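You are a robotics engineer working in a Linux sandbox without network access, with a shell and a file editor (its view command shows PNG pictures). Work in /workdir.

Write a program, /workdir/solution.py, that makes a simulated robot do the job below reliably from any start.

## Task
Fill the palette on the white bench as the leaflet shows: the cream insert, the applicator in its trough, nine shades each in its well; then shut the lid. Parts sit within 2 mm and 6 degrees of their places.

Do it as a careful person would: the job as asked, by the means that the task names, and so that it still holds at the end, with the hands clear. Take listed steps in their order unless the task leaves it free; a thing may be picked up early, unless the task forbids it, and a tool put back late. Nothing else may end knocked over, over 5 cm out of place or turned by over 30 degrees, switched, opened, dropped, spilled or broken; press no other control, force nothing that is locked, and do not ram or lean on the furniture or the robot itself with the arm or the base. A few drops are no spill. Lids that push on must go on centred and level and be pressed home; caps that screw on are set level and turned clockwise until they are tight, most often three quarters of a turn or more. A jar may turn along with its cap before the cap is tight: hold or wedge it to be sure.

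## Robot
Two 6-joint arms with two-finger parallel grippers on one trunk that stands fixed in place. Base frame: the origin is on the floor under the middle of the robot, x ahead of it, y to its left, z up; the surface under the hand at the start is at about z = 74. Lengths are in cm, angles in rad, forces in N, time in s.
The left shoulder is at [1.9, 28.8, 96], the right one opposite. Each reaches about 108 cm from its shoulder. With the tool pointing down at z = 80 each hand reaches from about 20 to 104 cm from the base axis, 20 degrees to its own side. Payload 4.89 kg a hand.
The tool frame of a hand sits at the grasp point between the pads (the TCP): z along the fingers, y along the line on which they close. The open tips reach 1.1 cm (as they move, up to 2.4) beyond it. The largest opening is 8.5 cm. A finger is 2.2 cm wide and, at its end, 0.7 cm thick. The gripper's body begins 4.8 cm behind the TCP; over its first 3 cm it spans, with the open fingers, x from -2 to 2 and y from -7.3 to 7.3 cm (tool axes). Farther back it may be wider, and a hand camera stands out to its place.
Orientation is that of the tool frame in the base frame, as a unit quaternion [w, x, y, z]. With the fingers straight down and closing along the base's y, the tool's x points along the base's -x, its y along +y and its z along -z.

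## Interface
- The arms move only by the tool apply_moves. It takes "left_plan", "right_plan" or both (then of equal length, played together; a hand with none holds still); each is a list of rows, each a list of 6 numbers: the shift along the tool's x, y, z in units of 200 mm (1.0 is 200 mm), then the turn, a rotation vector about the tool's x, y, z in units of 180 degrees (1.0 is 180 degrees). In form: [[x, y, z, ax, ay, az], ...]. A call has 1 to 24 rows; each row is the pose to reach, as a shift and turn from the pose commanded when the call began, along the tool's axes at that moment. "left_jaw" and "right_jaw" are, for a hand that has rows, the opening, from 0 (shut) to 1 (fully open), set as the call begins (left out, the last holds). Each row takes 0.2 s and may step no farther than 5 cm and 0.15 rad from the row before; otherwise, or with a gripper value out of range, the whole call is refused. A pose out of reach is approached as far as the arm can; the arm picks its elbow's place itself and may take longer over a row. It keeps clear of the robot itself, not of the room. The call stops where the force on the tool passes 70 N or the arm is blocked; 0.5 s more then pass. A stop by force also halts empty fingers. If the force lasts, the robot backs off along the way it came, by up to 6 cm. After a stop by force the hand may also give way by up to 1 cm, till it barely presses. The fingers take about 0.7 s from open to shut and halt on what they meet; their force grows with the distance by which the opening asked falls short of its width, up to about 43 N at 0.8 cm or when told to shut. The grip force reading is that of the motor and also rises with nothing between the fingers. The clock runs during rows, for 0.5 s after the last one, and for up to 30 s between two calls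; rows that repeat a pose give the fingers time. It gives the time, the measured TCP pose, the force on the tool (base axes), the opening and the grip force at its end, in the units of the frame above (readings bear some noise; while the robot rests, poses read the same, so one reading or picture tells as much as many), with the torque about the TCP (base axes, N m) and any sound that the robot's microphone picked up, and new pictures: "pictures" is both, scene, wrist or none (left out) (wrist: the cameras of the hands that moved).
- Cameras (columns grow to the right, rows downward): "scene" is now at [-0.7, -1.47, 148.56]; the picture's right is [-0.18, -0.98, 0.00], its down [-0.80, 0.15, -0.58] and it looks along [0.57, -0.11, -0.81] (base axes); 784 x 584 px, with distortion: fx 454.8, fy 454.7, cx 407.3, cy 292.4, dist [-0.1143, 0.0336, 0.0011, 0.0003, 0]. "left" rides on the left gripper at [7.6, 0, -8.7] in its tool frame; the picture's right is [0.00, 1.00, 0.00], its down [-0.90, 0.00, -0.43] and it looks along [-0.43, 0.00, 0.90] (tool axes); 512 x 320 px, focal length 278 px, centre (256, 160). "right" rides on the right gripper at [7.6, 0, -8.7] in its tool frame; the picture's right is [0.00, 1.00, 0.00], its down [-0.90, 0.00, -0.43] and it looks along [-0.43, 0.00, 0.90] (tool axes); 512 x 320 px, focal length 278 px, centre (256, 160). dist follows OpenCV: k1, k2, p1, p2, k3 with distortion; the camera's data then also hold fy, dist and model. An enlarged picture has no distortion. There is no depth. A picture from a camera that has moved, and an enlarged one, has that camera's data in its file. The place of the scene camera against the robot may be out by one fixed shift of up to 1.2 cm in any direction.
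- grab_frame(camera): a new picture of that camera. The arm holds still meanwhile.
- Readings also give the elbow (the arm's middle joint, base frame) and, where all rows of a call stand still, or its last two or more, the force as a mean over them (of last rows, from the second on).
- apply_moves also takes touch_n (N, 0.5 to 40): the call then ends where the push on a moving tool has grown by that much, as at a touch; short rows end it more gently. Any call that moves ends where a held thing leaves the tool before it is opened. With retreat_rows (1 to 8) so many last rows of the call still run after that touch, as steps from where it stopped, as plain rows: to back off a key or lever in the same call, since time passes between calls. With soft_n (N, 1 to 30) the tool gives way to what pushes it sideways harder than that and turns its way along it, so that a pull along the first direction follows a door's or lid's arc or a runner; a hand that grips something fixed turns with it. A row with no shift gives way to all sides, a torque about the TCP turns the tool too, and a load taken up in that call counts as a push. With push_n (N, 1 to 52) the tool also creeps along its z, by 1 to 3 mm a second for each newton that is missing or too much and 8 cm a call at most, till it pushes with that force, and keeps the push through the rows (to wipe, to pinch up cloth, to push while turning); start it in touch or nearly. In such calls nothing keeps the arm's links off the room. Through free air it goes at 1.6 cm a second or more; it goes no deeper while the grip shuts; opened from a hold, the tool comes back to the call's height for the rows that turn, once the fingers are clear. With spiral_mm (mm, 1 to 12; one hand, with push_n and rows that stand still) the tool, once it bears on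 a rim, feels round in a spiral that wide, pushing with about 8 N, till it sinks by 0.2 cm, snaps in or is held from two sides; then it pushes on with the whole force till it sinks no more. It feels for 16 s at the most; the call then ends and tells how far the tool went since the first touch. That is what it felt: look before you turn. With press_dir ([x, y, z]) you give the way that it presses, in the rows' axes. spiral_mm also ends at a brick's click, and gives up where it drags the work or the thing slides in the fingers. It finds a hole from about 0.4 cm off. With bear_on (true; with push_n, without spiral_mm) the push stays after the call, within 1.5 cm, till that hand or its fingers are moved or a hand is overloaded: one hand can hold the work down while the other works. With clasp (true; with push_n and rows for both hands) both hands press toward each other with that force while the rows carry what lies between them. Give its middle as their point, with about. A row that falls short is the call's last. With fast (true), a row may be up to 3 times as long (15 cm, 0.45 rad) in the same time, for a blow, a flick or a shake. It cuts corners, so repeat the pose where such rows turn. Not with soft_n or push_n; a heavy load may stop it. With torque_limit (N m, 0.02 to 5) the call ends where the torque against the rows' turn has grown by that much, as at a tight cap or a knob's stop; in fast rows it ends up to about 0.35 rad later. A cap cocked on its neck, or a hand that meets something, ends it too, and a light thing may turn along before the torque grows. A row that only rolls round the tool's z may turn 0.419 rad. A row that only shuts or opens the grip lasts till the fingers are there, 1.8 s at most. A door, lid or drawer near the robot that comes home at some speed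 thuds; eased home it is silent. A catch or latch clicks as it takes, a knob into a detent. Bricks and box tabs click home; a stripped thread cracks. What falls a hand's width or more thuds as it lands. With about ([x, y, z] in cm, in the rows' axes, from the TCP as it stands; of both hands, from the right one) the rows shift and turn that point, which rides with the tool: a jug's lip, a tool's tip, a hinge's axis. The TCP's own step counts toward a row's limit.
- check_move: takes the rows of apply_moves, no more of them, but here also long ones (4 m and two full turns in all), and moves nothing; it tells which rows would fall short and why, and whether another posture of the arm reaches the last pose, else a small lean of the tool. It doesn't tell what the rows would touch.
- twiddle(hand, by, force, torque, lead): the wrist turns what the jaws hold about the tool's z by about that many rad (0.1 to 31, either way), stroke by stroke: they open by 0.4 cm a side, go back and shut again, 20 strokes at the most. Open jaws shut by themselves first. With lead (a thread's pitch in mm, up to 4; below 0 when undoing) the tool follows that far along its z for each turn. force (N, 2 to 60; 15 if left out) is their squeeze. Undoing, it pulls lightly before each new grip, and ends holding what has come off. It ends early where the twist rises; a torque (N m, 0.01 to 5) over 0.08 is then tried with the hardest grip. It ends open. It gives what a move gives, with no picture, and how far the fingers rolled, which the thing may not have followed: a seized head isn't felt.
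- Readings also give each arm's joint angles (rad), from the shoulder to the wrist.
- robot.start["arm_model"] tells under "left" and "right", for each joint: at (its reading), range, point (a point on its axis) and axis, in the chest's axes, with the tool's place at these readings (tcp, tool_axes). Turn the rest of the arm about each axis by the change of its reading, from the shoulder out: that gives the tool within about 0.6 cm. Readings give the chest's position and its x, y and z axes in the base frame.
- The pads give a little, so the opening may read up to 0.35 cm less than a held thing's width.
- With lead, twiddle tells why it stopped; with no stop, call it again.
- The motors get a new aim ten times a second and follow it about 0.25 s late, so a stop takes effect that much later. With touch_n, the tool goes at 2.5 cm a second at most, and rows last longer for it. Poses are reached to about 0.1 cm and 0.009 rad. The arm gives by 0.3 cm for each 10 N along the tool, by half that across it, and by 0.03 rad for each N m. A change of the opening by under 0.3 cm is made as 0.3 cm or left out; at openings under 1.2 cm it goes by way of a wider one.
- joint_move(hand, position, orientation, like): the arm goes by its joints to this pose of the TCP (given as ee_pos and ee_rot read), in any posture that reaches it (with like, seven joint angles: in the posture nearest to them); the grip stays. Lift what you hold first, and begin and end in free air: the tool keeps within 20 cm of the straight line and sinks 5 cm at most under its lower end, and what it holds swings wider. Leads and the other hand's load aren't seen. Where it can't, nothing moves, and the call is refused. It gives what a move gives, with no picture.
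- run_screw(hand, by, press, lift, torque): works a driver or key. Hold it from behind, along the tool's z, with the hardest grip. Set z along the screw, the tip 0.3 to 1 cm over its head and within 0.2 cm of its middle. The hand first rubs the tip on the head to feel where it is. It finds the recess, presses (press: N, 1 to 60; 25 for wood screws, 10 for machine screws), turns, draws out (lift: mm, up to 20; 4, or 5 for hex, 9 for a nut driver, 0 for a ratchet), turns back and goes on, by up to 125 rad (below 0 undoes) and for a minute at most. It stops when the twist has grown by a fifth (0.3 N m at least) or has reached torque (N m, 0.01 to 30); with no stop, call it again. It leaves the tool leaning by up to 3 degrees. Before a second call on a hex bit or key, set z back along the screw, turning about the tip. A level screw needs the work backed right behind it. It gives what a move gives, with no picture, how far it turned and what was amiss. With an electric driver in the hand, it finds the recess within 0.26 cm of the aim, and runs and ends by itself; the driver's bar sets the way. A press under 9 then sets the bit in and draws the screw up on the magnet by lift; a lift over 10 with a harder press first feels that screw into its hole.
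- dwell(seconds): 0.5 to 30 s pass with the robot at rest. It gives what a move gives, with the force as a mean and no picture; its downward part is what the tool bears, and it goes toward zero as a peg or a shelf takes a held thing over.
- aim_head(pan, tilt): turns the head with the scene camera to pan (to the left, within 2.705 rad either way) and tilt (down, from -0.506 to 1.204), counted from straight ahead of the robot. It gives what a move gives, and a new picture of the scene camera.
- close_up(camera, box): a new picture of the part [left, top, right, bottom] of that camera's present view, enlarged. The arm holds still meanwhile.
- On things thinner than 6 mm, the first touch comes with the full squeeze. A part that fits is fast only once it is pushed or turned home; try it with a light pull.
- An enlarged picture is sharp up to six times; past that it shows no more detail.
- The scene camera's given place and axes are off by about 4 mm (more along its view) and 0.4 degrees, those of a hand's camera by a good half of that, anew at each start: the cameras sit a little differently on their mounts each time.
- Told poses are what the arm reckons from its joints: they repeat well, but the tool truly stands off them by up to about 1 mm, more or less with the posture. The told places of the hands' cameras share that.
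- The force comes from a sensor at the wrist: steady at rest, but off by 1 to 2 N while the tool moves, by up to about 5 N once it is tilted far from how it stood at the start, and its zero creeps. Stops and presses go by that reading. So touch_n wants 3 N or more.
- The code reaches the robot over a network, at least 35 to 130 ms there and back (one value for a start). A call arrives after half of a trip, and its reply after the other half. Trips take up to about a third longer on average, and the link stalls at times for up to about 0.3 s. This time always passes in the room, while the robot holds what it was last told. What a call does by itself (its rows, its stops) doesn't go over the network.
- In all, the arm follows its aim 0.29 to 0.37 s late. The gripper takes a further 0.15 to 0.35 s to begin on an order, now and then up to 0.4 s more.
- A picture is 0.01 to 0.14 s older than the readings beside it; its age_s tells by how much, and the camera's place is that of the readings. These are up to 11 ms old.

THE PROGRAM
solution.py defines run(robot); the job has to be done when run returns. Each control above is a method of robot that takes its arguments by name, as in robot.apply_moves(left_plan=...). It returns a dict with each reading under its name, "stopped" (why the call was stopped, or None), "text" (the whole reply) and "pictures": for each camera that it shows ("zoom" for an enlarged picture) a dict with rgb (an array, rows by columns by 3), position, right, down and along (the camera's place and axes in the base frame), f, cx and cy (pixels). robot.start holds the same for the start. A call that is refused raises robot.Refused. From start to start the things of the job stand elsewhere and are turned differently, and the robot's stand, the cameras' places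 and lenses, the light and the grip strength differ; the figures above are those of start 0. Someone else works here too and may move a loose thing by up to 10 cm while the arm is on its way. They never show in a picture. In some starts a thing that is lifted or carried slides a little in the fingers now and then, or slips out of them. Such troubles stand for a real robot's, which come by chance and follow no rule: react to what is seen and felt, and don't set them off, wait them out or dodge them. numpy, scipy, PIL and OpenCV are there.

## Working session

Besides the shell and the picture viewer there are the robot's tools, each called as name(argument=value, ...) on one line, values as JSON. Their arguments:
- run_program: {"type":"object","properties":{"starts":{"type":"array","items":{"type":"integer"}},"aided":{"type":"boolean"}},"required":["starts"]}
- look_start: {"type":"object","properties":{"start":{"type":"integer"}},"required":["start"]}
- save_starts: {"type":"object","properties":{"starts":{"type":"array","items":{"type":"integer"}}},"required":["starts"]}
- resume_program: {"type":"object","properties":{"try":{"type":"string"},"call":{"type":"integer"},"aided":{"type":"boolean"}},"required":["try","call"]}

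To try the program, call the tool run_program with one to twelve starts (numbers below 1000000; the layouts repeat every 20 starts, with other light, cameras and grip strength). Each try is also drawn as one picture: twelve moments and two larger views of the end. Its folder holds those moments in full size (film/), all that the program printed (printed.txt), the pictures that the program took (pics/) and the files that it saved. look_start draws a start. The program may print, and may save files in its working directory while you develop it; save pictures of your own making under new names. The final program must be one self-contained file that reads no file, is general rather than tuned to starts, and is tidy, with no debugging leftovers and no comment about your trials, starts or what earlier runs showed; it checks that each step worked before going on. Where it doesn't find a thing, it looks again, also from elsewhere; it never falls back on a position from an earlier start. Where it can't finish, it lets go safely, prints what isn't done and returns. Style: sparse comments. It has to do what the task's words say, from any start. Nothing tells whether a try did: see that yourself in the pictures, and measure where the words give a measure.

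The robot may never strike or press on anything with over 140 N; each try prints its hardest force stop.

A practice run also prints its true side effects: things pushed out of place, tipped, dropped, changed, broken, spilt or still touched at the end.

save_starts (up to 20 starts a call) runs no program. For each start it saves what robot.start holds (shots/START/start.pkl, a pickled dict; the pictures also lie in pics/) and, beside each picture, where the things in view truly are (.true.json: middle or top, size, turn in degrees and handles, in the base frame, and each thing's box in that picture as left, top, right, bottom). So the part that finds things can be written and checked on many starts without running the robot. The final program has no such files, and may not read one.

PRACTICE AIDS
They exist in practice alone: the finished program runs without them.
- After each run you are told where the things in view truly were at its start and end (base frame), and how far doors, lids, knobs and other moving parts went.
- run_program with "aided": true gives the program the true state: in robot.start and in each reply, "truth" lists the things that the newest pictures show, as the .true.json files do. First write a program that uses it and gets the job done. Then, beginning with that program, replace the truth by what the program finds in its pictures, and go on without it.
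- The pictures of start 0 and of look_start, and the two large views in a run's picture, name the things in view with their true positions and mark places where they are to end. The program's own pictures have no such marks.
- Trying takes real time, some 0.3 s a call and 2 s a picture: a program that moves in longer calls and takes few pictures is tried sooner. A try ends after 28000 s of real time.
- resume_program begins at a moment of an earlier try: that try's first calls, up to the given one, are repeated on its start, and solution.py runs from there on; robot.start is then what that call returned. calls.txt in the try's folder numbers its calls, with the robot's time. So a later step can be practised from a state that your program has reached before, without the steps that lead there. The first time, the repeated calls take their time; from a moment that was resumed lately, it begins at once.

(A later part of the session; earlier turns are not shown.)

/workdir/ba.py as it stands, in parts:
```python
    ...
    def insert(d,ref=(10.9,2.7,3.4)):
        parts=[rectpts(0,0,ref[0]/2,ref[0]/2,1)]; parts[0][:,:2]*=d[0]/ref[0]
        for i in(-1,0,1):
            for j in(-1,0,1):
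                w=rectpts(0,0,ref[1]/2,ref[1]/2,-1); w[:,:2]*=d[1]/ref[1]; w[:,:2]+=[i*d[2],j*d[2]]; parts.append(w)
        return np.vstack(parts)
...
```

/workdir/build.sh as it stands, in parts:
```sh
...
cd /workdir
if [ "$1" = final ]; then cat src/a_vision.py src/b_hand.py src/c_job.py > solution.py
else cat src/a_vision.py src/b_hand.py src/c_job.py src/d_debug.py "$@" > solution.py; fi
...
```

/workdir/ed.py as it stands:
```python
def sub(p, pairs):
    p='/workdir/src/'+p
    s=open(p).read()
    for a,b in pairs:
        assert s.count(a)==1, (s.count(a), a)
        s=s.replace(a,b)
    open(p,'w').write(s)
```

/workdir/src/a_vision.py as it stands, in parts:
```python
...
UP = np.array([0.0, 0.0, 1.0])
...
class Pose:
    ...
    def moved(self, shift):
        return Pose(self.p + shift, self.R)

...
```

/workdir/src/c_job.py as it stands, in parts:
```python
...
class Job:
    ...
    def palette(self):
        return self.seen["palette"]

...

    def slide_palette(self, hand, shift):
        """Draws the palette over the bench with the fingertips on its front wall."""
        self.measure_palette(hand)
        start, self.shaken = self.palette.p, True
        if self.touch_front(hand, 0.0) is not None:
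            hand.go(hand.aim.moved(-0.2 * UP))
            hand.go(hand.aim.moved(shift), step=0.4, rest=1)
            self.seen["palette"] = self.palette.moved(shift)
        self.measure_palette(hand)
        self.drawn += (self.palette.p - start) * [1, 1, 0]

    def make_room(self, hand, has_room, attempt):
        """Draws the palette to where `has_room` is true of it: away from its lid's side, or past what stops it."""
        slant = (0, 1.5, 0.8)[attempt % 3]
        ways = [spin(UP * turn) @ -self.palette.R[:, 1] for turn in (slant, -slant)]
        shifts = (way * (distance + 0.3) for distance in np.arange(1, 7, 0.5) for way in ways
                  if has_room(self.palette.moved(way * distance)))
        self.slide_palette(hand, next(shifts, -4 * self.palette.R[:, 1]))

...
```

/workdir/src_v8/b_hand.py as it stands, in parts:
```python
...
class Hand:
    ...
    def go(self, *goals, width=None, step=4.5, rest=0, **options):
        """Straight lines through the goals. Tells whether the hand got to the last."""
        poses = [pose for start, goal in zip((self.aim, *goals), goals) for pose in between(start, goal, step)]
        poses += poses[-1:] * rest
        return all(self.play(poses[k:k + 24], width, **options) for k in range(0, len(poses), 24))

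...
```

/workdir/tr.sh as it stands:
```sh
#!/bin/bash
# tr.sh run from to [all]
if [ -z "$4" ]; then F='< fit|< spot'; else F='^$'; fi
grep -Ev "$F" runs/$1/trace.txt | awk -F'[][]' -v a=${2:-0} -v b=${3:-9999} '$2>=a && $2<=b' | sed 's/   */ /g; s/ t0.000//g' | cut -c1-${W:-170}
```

```bash
cd /workdir && for s in 109 129 209 103 123 203 114; do echo == $s; grep -m1 "measure_palette" runs/059_start$s/trace.txt >/dev/null; grep -m2 "< fit (V[0-9]*) .*0.50 -> " runs/059_start$s/trace.txt | cut -c1-170 | head -1; grep "> slide_palette" runs/059_start$s/trace.txt | cut -c1-100; grep "END\|pal " runs/059_start$s/trace.txt | tail -1 | cut -c1-200; done
```

```text
== 109
[10]    < fit (V6)  <52.43 -10.00 75.20 y-12.0 t0.000> (0.30 0.30 0.40 0.00 0.00 0.05) 0.50 -> (<52.58 -10.20 75.23 y-12.8 t0.001> 1.00)
[209]   > slide_palette  left [-0.629 -2.729  0.   ]
[222]   > slide_palette  left [ 1.68  -0.647  0.   ]
[233]   > slide_palette  left [ 0.681 -1.107  0.   ]
[244]   > slide_palette  left [-0.315 -1.261  0.   ]
[263]   > slide_palette  left [ 3.158 -0.958  0.   ]
[274]   > slide_palette  left [ 0.743 -1.066  0.   ]
[285]   > slide_palette  left [-0.243 -1.277  0.   ]
[296]   > slide_palette  left [ 1.261 -0.317  0.   ]
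[611] END inse 0.04 appl 0.04 ivor 0.08 peac 0.11 lemo 0.02 pink 0.13 cora 0.07 mari 0.05 lila 0.09 berr 0.02 coco 0.06 pal [53.9, -13.7] -10.0
== 129
[10]    < fit (V6)  <52.14 -10.00 75.20 y-12.0 t0.000> (0.30 0.30 0.40 0.00 0.00 0.05) 0.50 -> (<52.42 -10.18 75.33 y-12.9 t0.002> 1.00)
[226]   > slide_palette  left [-0.857 -3.702  0.   ]
[237]   > slide_palette  left [ 1.257 -0.331  0.   ]
[248]   > slide_palette  left [ 0.759 -1.055  0.   ]
[259]   > slide_palette  left [-0.225 -1.28   0.   ]
[278]   > slide_palette  left [ 1.75  -0.422  0.   ]
[545] END inse 0.08 appl 0.15 ivor 0.14 peac 0.16 lemo 0.08 pink 0.15 cora 0.09 mari 0.12 lila 0.06 berr 0.09 coco 0.05 pal [52.6, -13.6] -7.0
== 209
[10]    < fit (V6)  <52.43 -10.00 75.20 y-12.0 t0.000> (0.30 0.30 0.40 0.00 0.00 0.05) 0.50 -> (<52.60 -10.09 75.29 y-12.7 t0.001> 0.99)
[207]   > slide_palette  left [-0.829 -3.709  0.   ]
[218]   > slide_palette  left [ 1.246 -0.37   0.   ]
[229]   > slide_palette  left [ 0.724 -1.08   0.   ]
[240]   > slide_palette  left [-0.257 -1.274  0.   ]
[537] END inse 0.07 appl 0.06 ivor 0.08 peac 0.03 lemo 0.11 pink 0.10 cora 0.07 mari 0.17 lila 0.14 berr 0.21 coco 0.12 pal [52.0, -13.4] -10.0
== 103
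[31]    < fit (V16)  <50.43 -0.29 75.20 y-12.0 t0.000> (0.30 0.30 0.40 0.00 0.00 0.05) 0.50 -> (<50.57 -0.43 75.08 y-12.2 t0.002> 1.00)
[280]   > slide_palette  left [-0.373 -1.761  0.   ]
[616] END inse 0.09 appl 0.08 ivor 0.12 peac 0.06 lemo 0.07 pink 0.11 cora 0.03 mari 0.09 lila 0.11 berr 0.01 coco 0.11 pal [49.9, -2.4] -12.0
== 123
[21]    < fit (V11)  <50.14 -0.57 75.20 y-12.0 t0.000> (0.30 0.30 0.40 0.00 0.00 0.05) 0.50 -> (<50.34 -0.55 74.90 y-11.7 t0.001> 1.00)
[298]   > slide_palette  left [-0.258 -1.274  0.   ]
[596] END inse 0.08 appl 0.12 ivor 0.11 peac 0.06 lemo 0.07 pink 0.07 cora 0.11 mari 0.09 lila 0.02 berr 0.09 coco 0.06 pal [50.0, -2.2] -12.0
== 203
[21]    < fit (V11)  <50.14 -0.57 75.20 y-12.0 t0.000> (0.30 0.30 0.40 0.00 0.00 0.05) 0.50 -> (<50.14 -0.58 75.16 y-12.0 t0.001> 1.00)
[314]   > slide_palette  left [-0.373 -1.761  0.   ]
[616] END inse 0.07 appl 0.06 ivor 0.17 peac 0.14 lemo 0.12 pink 0.12 cora 0.20 mari 0.15 lila 0.16 berr 0.17 coco 0.18 pal [50.0, -2.5] -11.0
== 114
[17]    < fit (V9)  <38.43 -11.43 75.20 y-160.0 t0.000> (0.30 0.30 0.40 0.00 0.00 0.05) 0.50 -> (<38.54 -11.51 74.72 y-160.1 t0.001> 1.00)
[246]   > slide_palette  right [-0.44   1.223  0.   ]
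[259]   > slide_palette  right [1.191 0.52  0.   ]
[685] END inse 0.04 appl 0.07 ivor 0.12 peac 0.03 lemo 0.09 pink 0.05 cora 0.06 mari 0.06 lila 0.12 berr 0.09 coco 0.05 pal [38.4, -9.8] -160.0
```

```bash
cd /workdir && cat src/b_hand.py
```

```text
PALETTE, INSERT, APPLICATOR = Palette(), Insert(), Applicator()
PANS = [Pan(shade) for shade in WELLS]


# ---------------------------------------------------------------- hands

# A hand's pose is that of its grasp point with z up, y along the closing line and the camera toward -x.
FLIP = np.diag([-1.0, 1.0, -1.0])
FULL_OPENING, FINGER = 8.5, 0.72
GIVE = 0.03  # cm for each N along the tool


def tip_reach(width):
    return float(np.interp(width, (0, 1.7, 2.6, 3.4, 4.3, 5.1, 6.8, 8.5),
                           (2.39, 2.43, 2.39, 2.31, 2.19, 2.07, 1.66, 1.08)))


def tips_at(point, yaw, width):
    return Pose.level(point + UP * tip_reach(width), yaw)


def tip_corners(width):
    return grid((-1.1, 1.1), np.array([-1, 1]) * (width / 2 + FINGER))


def footprints(width):
    """The ground that the fingertips need."""
    across = width / 2 + np.linspace(0, FINGER + 0.2, 6)
    return grid(np.linspace(-1.25, 1.25, 13), np.r_[-across, across])


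def finger_boxes(width):
    half, tip = width / 2, -tip_reach(width)
    slices = ((1.1, 0.8, 0.0, 1.6), (1.2, 1.3, 1.6, 3.2), (1.4, 2.4, 3.2, 4.4), (2.0, 3.4, 4.4, 6.5))
    return np.array([np.sort([[-x, side * (half + 0.12), tip + low], [x, side * (half + y), tip + high]], 0)
                     for side in (-1, 1) for x, y, low, high in slices])


def hand_boxes(width):
    links = min(7.3, width / 2 + 5)
    body = [[[-2, -links, 4.1], [2, links, 7.8]], [[-4, -5, 7.8], [4, 5, 40]], [[-9.5, -4.5, 6.9], [0, 4.5, 12]]]
    return np.r_[finger_boxes(width), body]


def between(start, goal, step):
    a, b = (np.r_[pose.p, pose.yaw, pose.swing] for pose in (start, goal))
    count = int(np.ceil(max(np.linalg.norm((b - a)[:3]) / step, np.linalg.norm((b - a)[3:]) / 0.12, 1e-3)))
    return [Pose.leaning(row[:3], row[3], row[4:]) for row in np.linspace(a, b, count + 1)[1:]]


def picture_of(reply):
    return next(iter(reply["pictures"].values()))


def zoom_box(frame, camera, point, half):
    """The part of a camera's frame that shows `half` cm to all sides of the point."""
    size = np.array(frame.image.shape[1::-1], float)
    q = camera.local(point)
    extent = size / 2 * np.clip(half * frame.focal / q[2] / (size[1] / 2), 1 / 6, 1)
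    middle = np.clip(frame.focal * q[:2] / q[2] + frame.centre, extent, size - extent)
    return [int(round(value)) for value in (*(middle - extent), *(middle + extent))]


class Hand:
    def __init__(self, robot, name, reply):
        self.robot, self.name, self.side = robot, name, 1 if name == "left" else -1
        self.clicked = False
        self.read(reply)
        self.aim = self.pose
        self.frame = View(picture_of(robot.grab_frame(camera=name)))
        self.camera_seat = self.pose.inverse() @ self.frame.told
        self.white, self.mount, self.rim = None, np.zeros(6), None
        self.middles = []
        self.parked, self.travel = False, np.zeros(3)

    def read(self, reply):
        w, x, y, z = reply[self.name + "_ee_rot"]
        self.pose = Pose(reply[self.name + "_ee_pos"], Rotation.from_quat([x, y, z, w]).as_matrix() @ FLIP)
        self.width = reply[self.name + "_gripper_width"]
        self.grip = reply[self.name + "_grip_force"]
        self.lift = reply[self.name + "_contact_force"][2]
        self.stopped = reply.get("stopped")
        self.clicked |= any("heard" in line and "click" in line for line in reply.get("text", "").splitlines())

    @property
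    def tips(self):
        return self.pose.p[2] - tip_reach(self.width)

    @property
    def middle(self):
        """Where along the closing line the camera has seen held things."""
        return float(np.median(self.middles)) if self.middles else 0.0

    @property
    def sides(self):
        """Three turns of the wrist that show a thing from different sides, the nearest first."""
        return np.array([1.5, 0, -1.5]) * (1 if self.aim.yaw > 0 else -1)

    def holds(self, part):
        return abs(self.width - part.width) < 0.2 and self.grip > 5

    def play(self, poses, width=None, **options):
        """One call through these poses. Tells whether it ran to its end."""
        changes = np.array([self.aim.change_to(pose) for pose in poses])
        options[self.name + "_plan"] = np.c_[changes[:, :3] @ FLIP / 20, changes[:, 3:] @ FLIP / np.pi].tolist()
        if width is not None:
            options[self.name + "_jaw"] = float(np.clip(width / FULL_OPENING, 0, 1))
        self.read(self.robot.apply_moves(**options))
        self.parked, self.travel = False, self.pose.p - self.aim.p
        lag = poses[-1].change_to(self.pose)
        arrived = not self.stopped and np.linalg.norm(lag[:3]) < 0.6 and np.linalg.norm(lag[3:]) < 0.04
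        self.aim = poses[-1].nudged(lag / 2) if arrived else self.pose
        return arrived

    def go(self, *goals, width=None, step=4.5, rest=0, **options):
        """Straight lines through the goals. Tells whether the hand got to the last."""
        poses = [pose for start, goal in zip((self.aim, *goals), goals) for pose in between(start, goal, step)]
        poses += poses[-1:] * rest
        return all(self.play(poses[k:k + 24], width, **options) for k in range(0, len(poses), 24))

    def go_to_height(self, z, **options):
        return self.go(self.aim.at_height(z), **options)

    def lowest(self, axes, part, held):
        """How high over the grasp point the lowest corner of the fingers or a held part lies."""
        tips = tip_corners(self.width) - UP * tip_reach(self.width)
        return float((np.r_[tips, part.corners(held)] @ axes[2]).min())

    def set_jaw(self, width):
        self.play([self.aim] * 3, width)

    def pinch(self, width):
        """Grips with the fingertips pressed on the ground, which keeps them from climbing a thin part's sides."""
        for jaw in (None, width):
            self.play([self.aim] * 5, jaw, push_n=15)
        self.aim = self.pose.moved(-GIVE * self.lift * UP)
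        self.go(self.pose, rest=1)

    def ease_jaw(self, start, end):
        """Moves the fingers in their least steps, as a long stroke would jolt what they touch."""
        for width in np.linspace(start, end, max(1, int(abs(end - start) / 0.31)) + 1)[1:]:
            self.set_jaw(width)

    def feel_to(self, goal, step=0.1):
        """Moves the hand gently. Tells whether it met something on the way."""
        self.go(goal, step=step, touch_n=3)
        return bool(self.stopped)

    def feel_down_to(self, z, step=0.1):
        return self.feel_to(self.aim.at_height(z), step)

    def lift_off(self):
        self.go(self.aim.moved(0.6 * UP), step=0.12)

    def settle(self, goal, leeway=0.05):
        """Works the joints' friction out with small shakes until the hand stands on the goal."""
        for _ in range(7):
            error = self.pose.change_to(goal)
            if np.hypot(*error[:2]) < 0.022 and abs(error[2]) < leeway and abs(error[5]) < 0.004:
                return
            target = self.aim.nudged(0.7 * error)
            shakes = ((-0.15, 0.15, 0.1), (0.1, -0.1, 0), (-0.05, 0.05, 0), (0, 0, 0), (0, 0, 0))
            if not self.go(*[target.advanced(shake) for shake in shakes]):
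                return

    def look_at_load(self, part):
        return self.look(self.pose([-0.6, 0, -2.4]), max(3.0, part.half[0] * 1.1))

    def look(self, point=None, half=None):
        if point is None:
            reply = self.robot.grab_frame(camera=self.name)
        else:
            box = zoom_box(self.frame, self.pose @ self.camera_seat, point, half)
            reply = self.robot.close_up(camera=self.name, box=box)
        return View(picture_of(reply), self.white, self.mount, self.pose, finger_boxes(self.width))
```

```bash
cd /workdir && W=190 ./tr.sh 059_start109 195 330 all | grep -E "slide_palette|0.50 ->|locate|look_around|grip|make_room" | cut -c1-190
```

```text
[209] > make_room left <function Job.pick.<locals>.<lambda> at 0x7f9ecbae8220> 0
[209] > slide_palette left [-0.629 -2.729 0. ]
[211] < fit (V63) <52.66 -10.19 75.13 y-12.0> (0.30 0.30 0.03 0.00 0.00 0.05) 0.50 -> (<52.72 -10.13 75.11 y-12.9 t0.001> 1.00)
[220] < fit (V64) <52.66 -12.29 75.13 y-16.0> (0.30 0.30 0.03 0.00 0.00 0.05) 0.50 -> (<52.56 -12.47 75.12 y-17.0 t0.001> 1.00)
[220] < slide_palette -> None
[220] < make_room -> None
[220] > locate left pink -1.57 False
[222] < locate -> (V65)
[222] > make_room left <function Job.pick.<locals>.<lambda> at 0x7f9edc1782c0> 1
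[222] > slide_palette left [ 1.68 -0.647 0. ]
[224] < fit (V66) <52.56 -12.47 75.13 y-16.0> (0.30 0.30 0.03 0.00 0.00 0.05) 0.50 -> (<52.59 -12.47 75.11 y-17.0 t0.001> 1.00)
[233] < fit (V67) <53.13 -12.54 75.13 y-16.0> (0.30 0.30 0.03 0.00 0.00 0.05) 0.50 -> (<53.28 -12.72 75.11 y-14.2 t0.001> 1.00)
[233] < slide_palette -> None
[233] < make_room -> None
[233] > make_room left <function Job.pick.<locals>.<lambda> at 0x7f9ecbae8220> 2
[233] > slide_palette left [ 0.681 -1.107 0. ]
[235] < fit (V68) <53.28 -12.72 75.13 y-16.0> (0.30 0.30 0.03 0.00 0.00 0.05) 0.50 -> (<53.30 -12.73 75.12 y-14.3 t0.001> 1.00)
[244] < fit (V69) <53.12 -12.70 75.13 y-16.0> (0.30 0.30 0.03 0.00 0.00 0.05) 0.50 -> (<53.27 -12.80 75.11 y-14.0 t0.001> 1.00)
[244] < slide_palette -> None
[244] < make_room -> None
[244] > make_room left <function Job.pick.<locals>.<lambda> at 0x7f9ecbae8220> 3
[244] > slide_palette left [-0.315 -1.261 0. ]
[246] < fit (V70) <53.27 -12.80 75.13 y-16.0> (0.30 0.30 0.03 0.00 0.00 0.05) 0.50 -> (<53.28 -12.83 75.11 y-14.0 t0.001> 1.00)
[255] < fit (V71) <52.96 -12.95 75.13 y-12.0> (0.30 0.30 0.03 0.00 0.00 0.05) 0.50 -> (<53.09 -13.02 75.13 y-12.8 t0.001> 1.00)
[255] < slide_palette -> None
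[255] < make_room -> None
[255] > locate left pink -1.54 True
[261] < locate -> ()
[261] > look_around left pink [52.113 8.774 75.485]
[263] < look_around -> True
[263] > make_room left <function Job.pick.<locals>.<lambda> at 0x7f9ecbae8220> 4
[263] > slide_palette left [ 3.158 -0.958 0. ]
[265] < fit (V76) <53.09 -13.02 75.13 y-12.0> (0.30 0.30 0.03 0.00 0.00 0.05) 0.50 -> (<53.05 -13.01 75.14 y-12.9> 1.00)
[274] < fit (V77) <53.64 -13.11 75.13 y-12.0> (0.30 0.30 0.03 0.00 0.00 0.05) 0.50 -> (<53.77 -13.30 75.12 y-11.0 t0.001> 1.00)
[274] < slide_palette -> None
[274] < make_room -> None
[274] > make_room left <function Job.pick.<locals>.<lambda> at 0x7f9ecbae8220> 5
[274] > slide_palette left [ 0.743 -1.066 0. ]
[276] < fit (V78) <53.77 -13.30 75.13 y-12.0> (0.30 0.30 0.03 0.00 0.00 0.05) 0.50 -> (<53.77 -13.29 75.13 y-10.9> 1.00)
[285] < fit (V79) <53.66 -13.22 75.13 y-12.0> (0.30 0.30 0.03 0.00 0.00 0.05) 0.50 -> (<53.79 -13.40 75.13 y-10.8 t0.001> 1.00)
[285] < slide_palette -> None
[285] < make_room -> None
[285] > make_room left <function Job.pick.<locals>.<lambda> at 0x7f9ecbae8220> 6
[285] > slide_palette left [-0.243 -1.277 0. ]
[287] < fit (V80) <53.79 -13.40 75.13 y-12.0> (0.30 0.30 0.03 0.00 0.00 0.05) 0.50 -> (<53.76 -13.38 75.12 y-10.7 t0.001> 1.00)
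[296] < fit (V81) <53.52 -13.51 75.13 y-12.0> (0.30 0.30 0.03 0.00 0.00 0.05) 0.50 -> (<53.69 -13.57 75.12 y-10.0 t0.001> 1.00)
[296] < slide_palette -> None
[296] < make_room -> None
[296] > make_room left <function Job.pick.<locals>.<lambda> at 0x7f9ecbae8220> 7
[296] > slide_palette left [ 1.261 -0.317 0. ]
[298] < fit (V82) <53.69 -13.57 75.13 y-12.0> (0.30 0.30 0.03 0.00 0.00 0.05) 0.50 -> (<53.67 -13.57 75.13 y-10.0> 1.00)
[307] < fit (V83) <53.79 -13.60 75.13 y-8.0> (0.30 0.30 0.03 0.00 0.00 0.05) 0.50 -> (<53.94 -13.71 75.12 y-9.4 t0.001> 1.00)
[307] < slide_palette -> None
[307] < make_room -> None
[307] > locate left pink -1.57 True
[313] < locate -> (V84 V85 V86)
[321] < grip left pink <52.11 8.76 75.58 y2.0> <52.06 8.76 77.43 y-88.0> True -> <0.05 0.06 -1.90 y0.5 t0.008>
```

View /workdir/runs/059_start109/film.png

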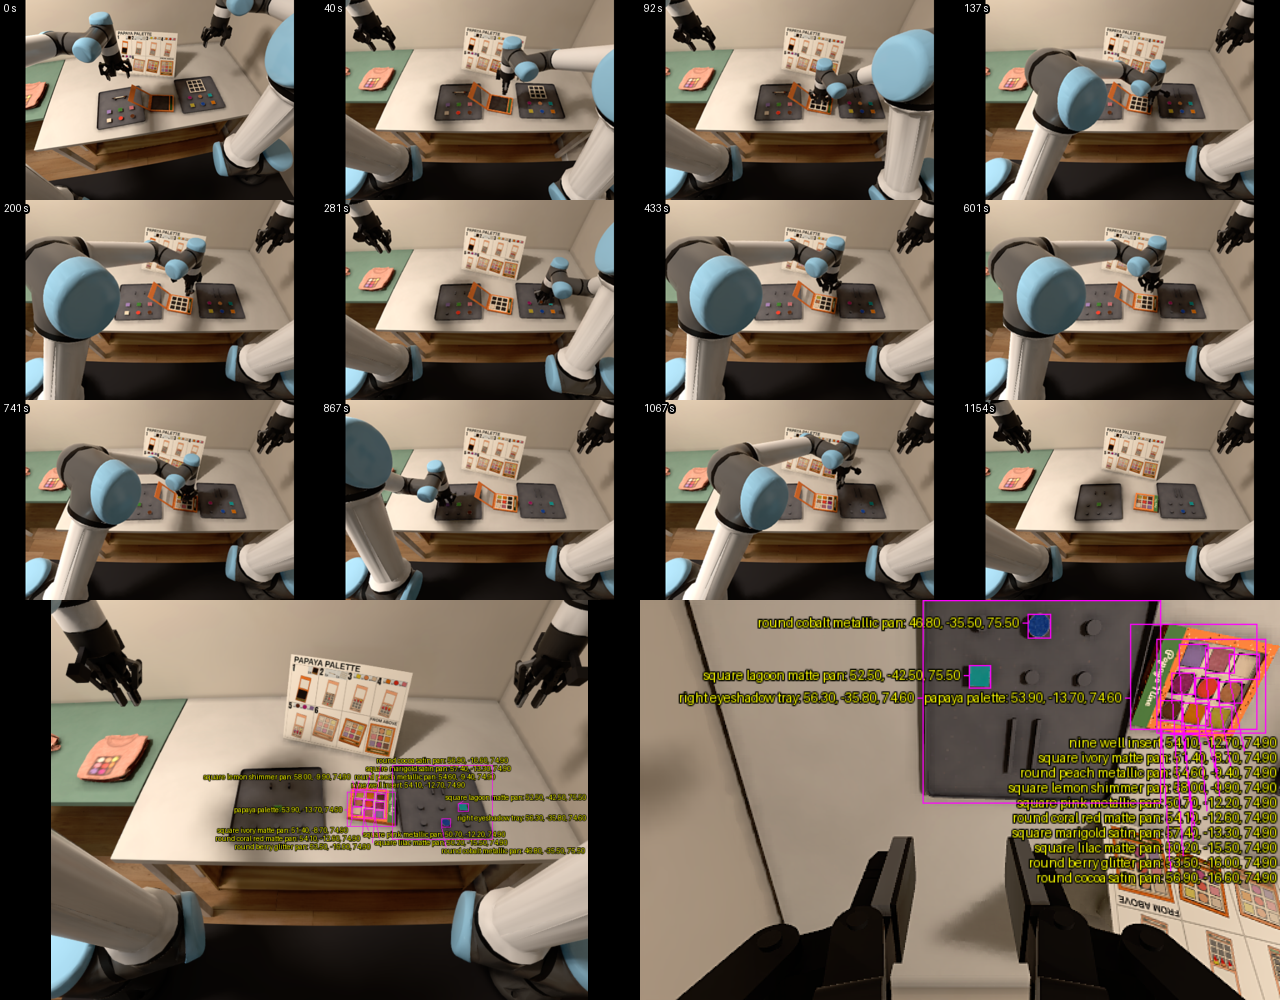

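```bash
cd /workdir && cp -r src src_v8b && cat > /tmp/e.py <<'EOF'
import sys; sys.path.insert(0,'/workdir')
from ed import sub
sub('c_job.py', [
("    def slide_palette(self, hand, shift):", "    def slide_palette(self, hand, shift, press=0.25):"),
("            hand.go(hand.aim.moved(-0.2 * UP))\n            hand.go(hand.aim.moved(shift), step=0.4, rest=1)",
 "            hand.go(hand.aim.moved(-press * UP))\n            hand.go(hand.aim.moved(shift), step=0.4, rest=1)"),
("        self.slide_palette(hand, next(shifts, -4 * self.palette.R[:, 1]))",
 "        self.slide_palette(hand, next(shifts, -4 * self.palette.R[:, 1]), min(0.2 + 0.08 * attempt, 0.5))"),
])
EOF
python3 /tmp/e.py && ./build.sh && grep -n "press" src/c_job.py | head
```

```text
1701 solution.py
322:    def slide_palette(self, hand, shift, press=0.25):
327:            hand.go(hand.aim.moved(-press * UP))
761:    def press_lid(self, hand):
780:            if self.press_lid(hand) or self.press_lid(hand):
811:            with contextlib.suppress(Stuck):
```

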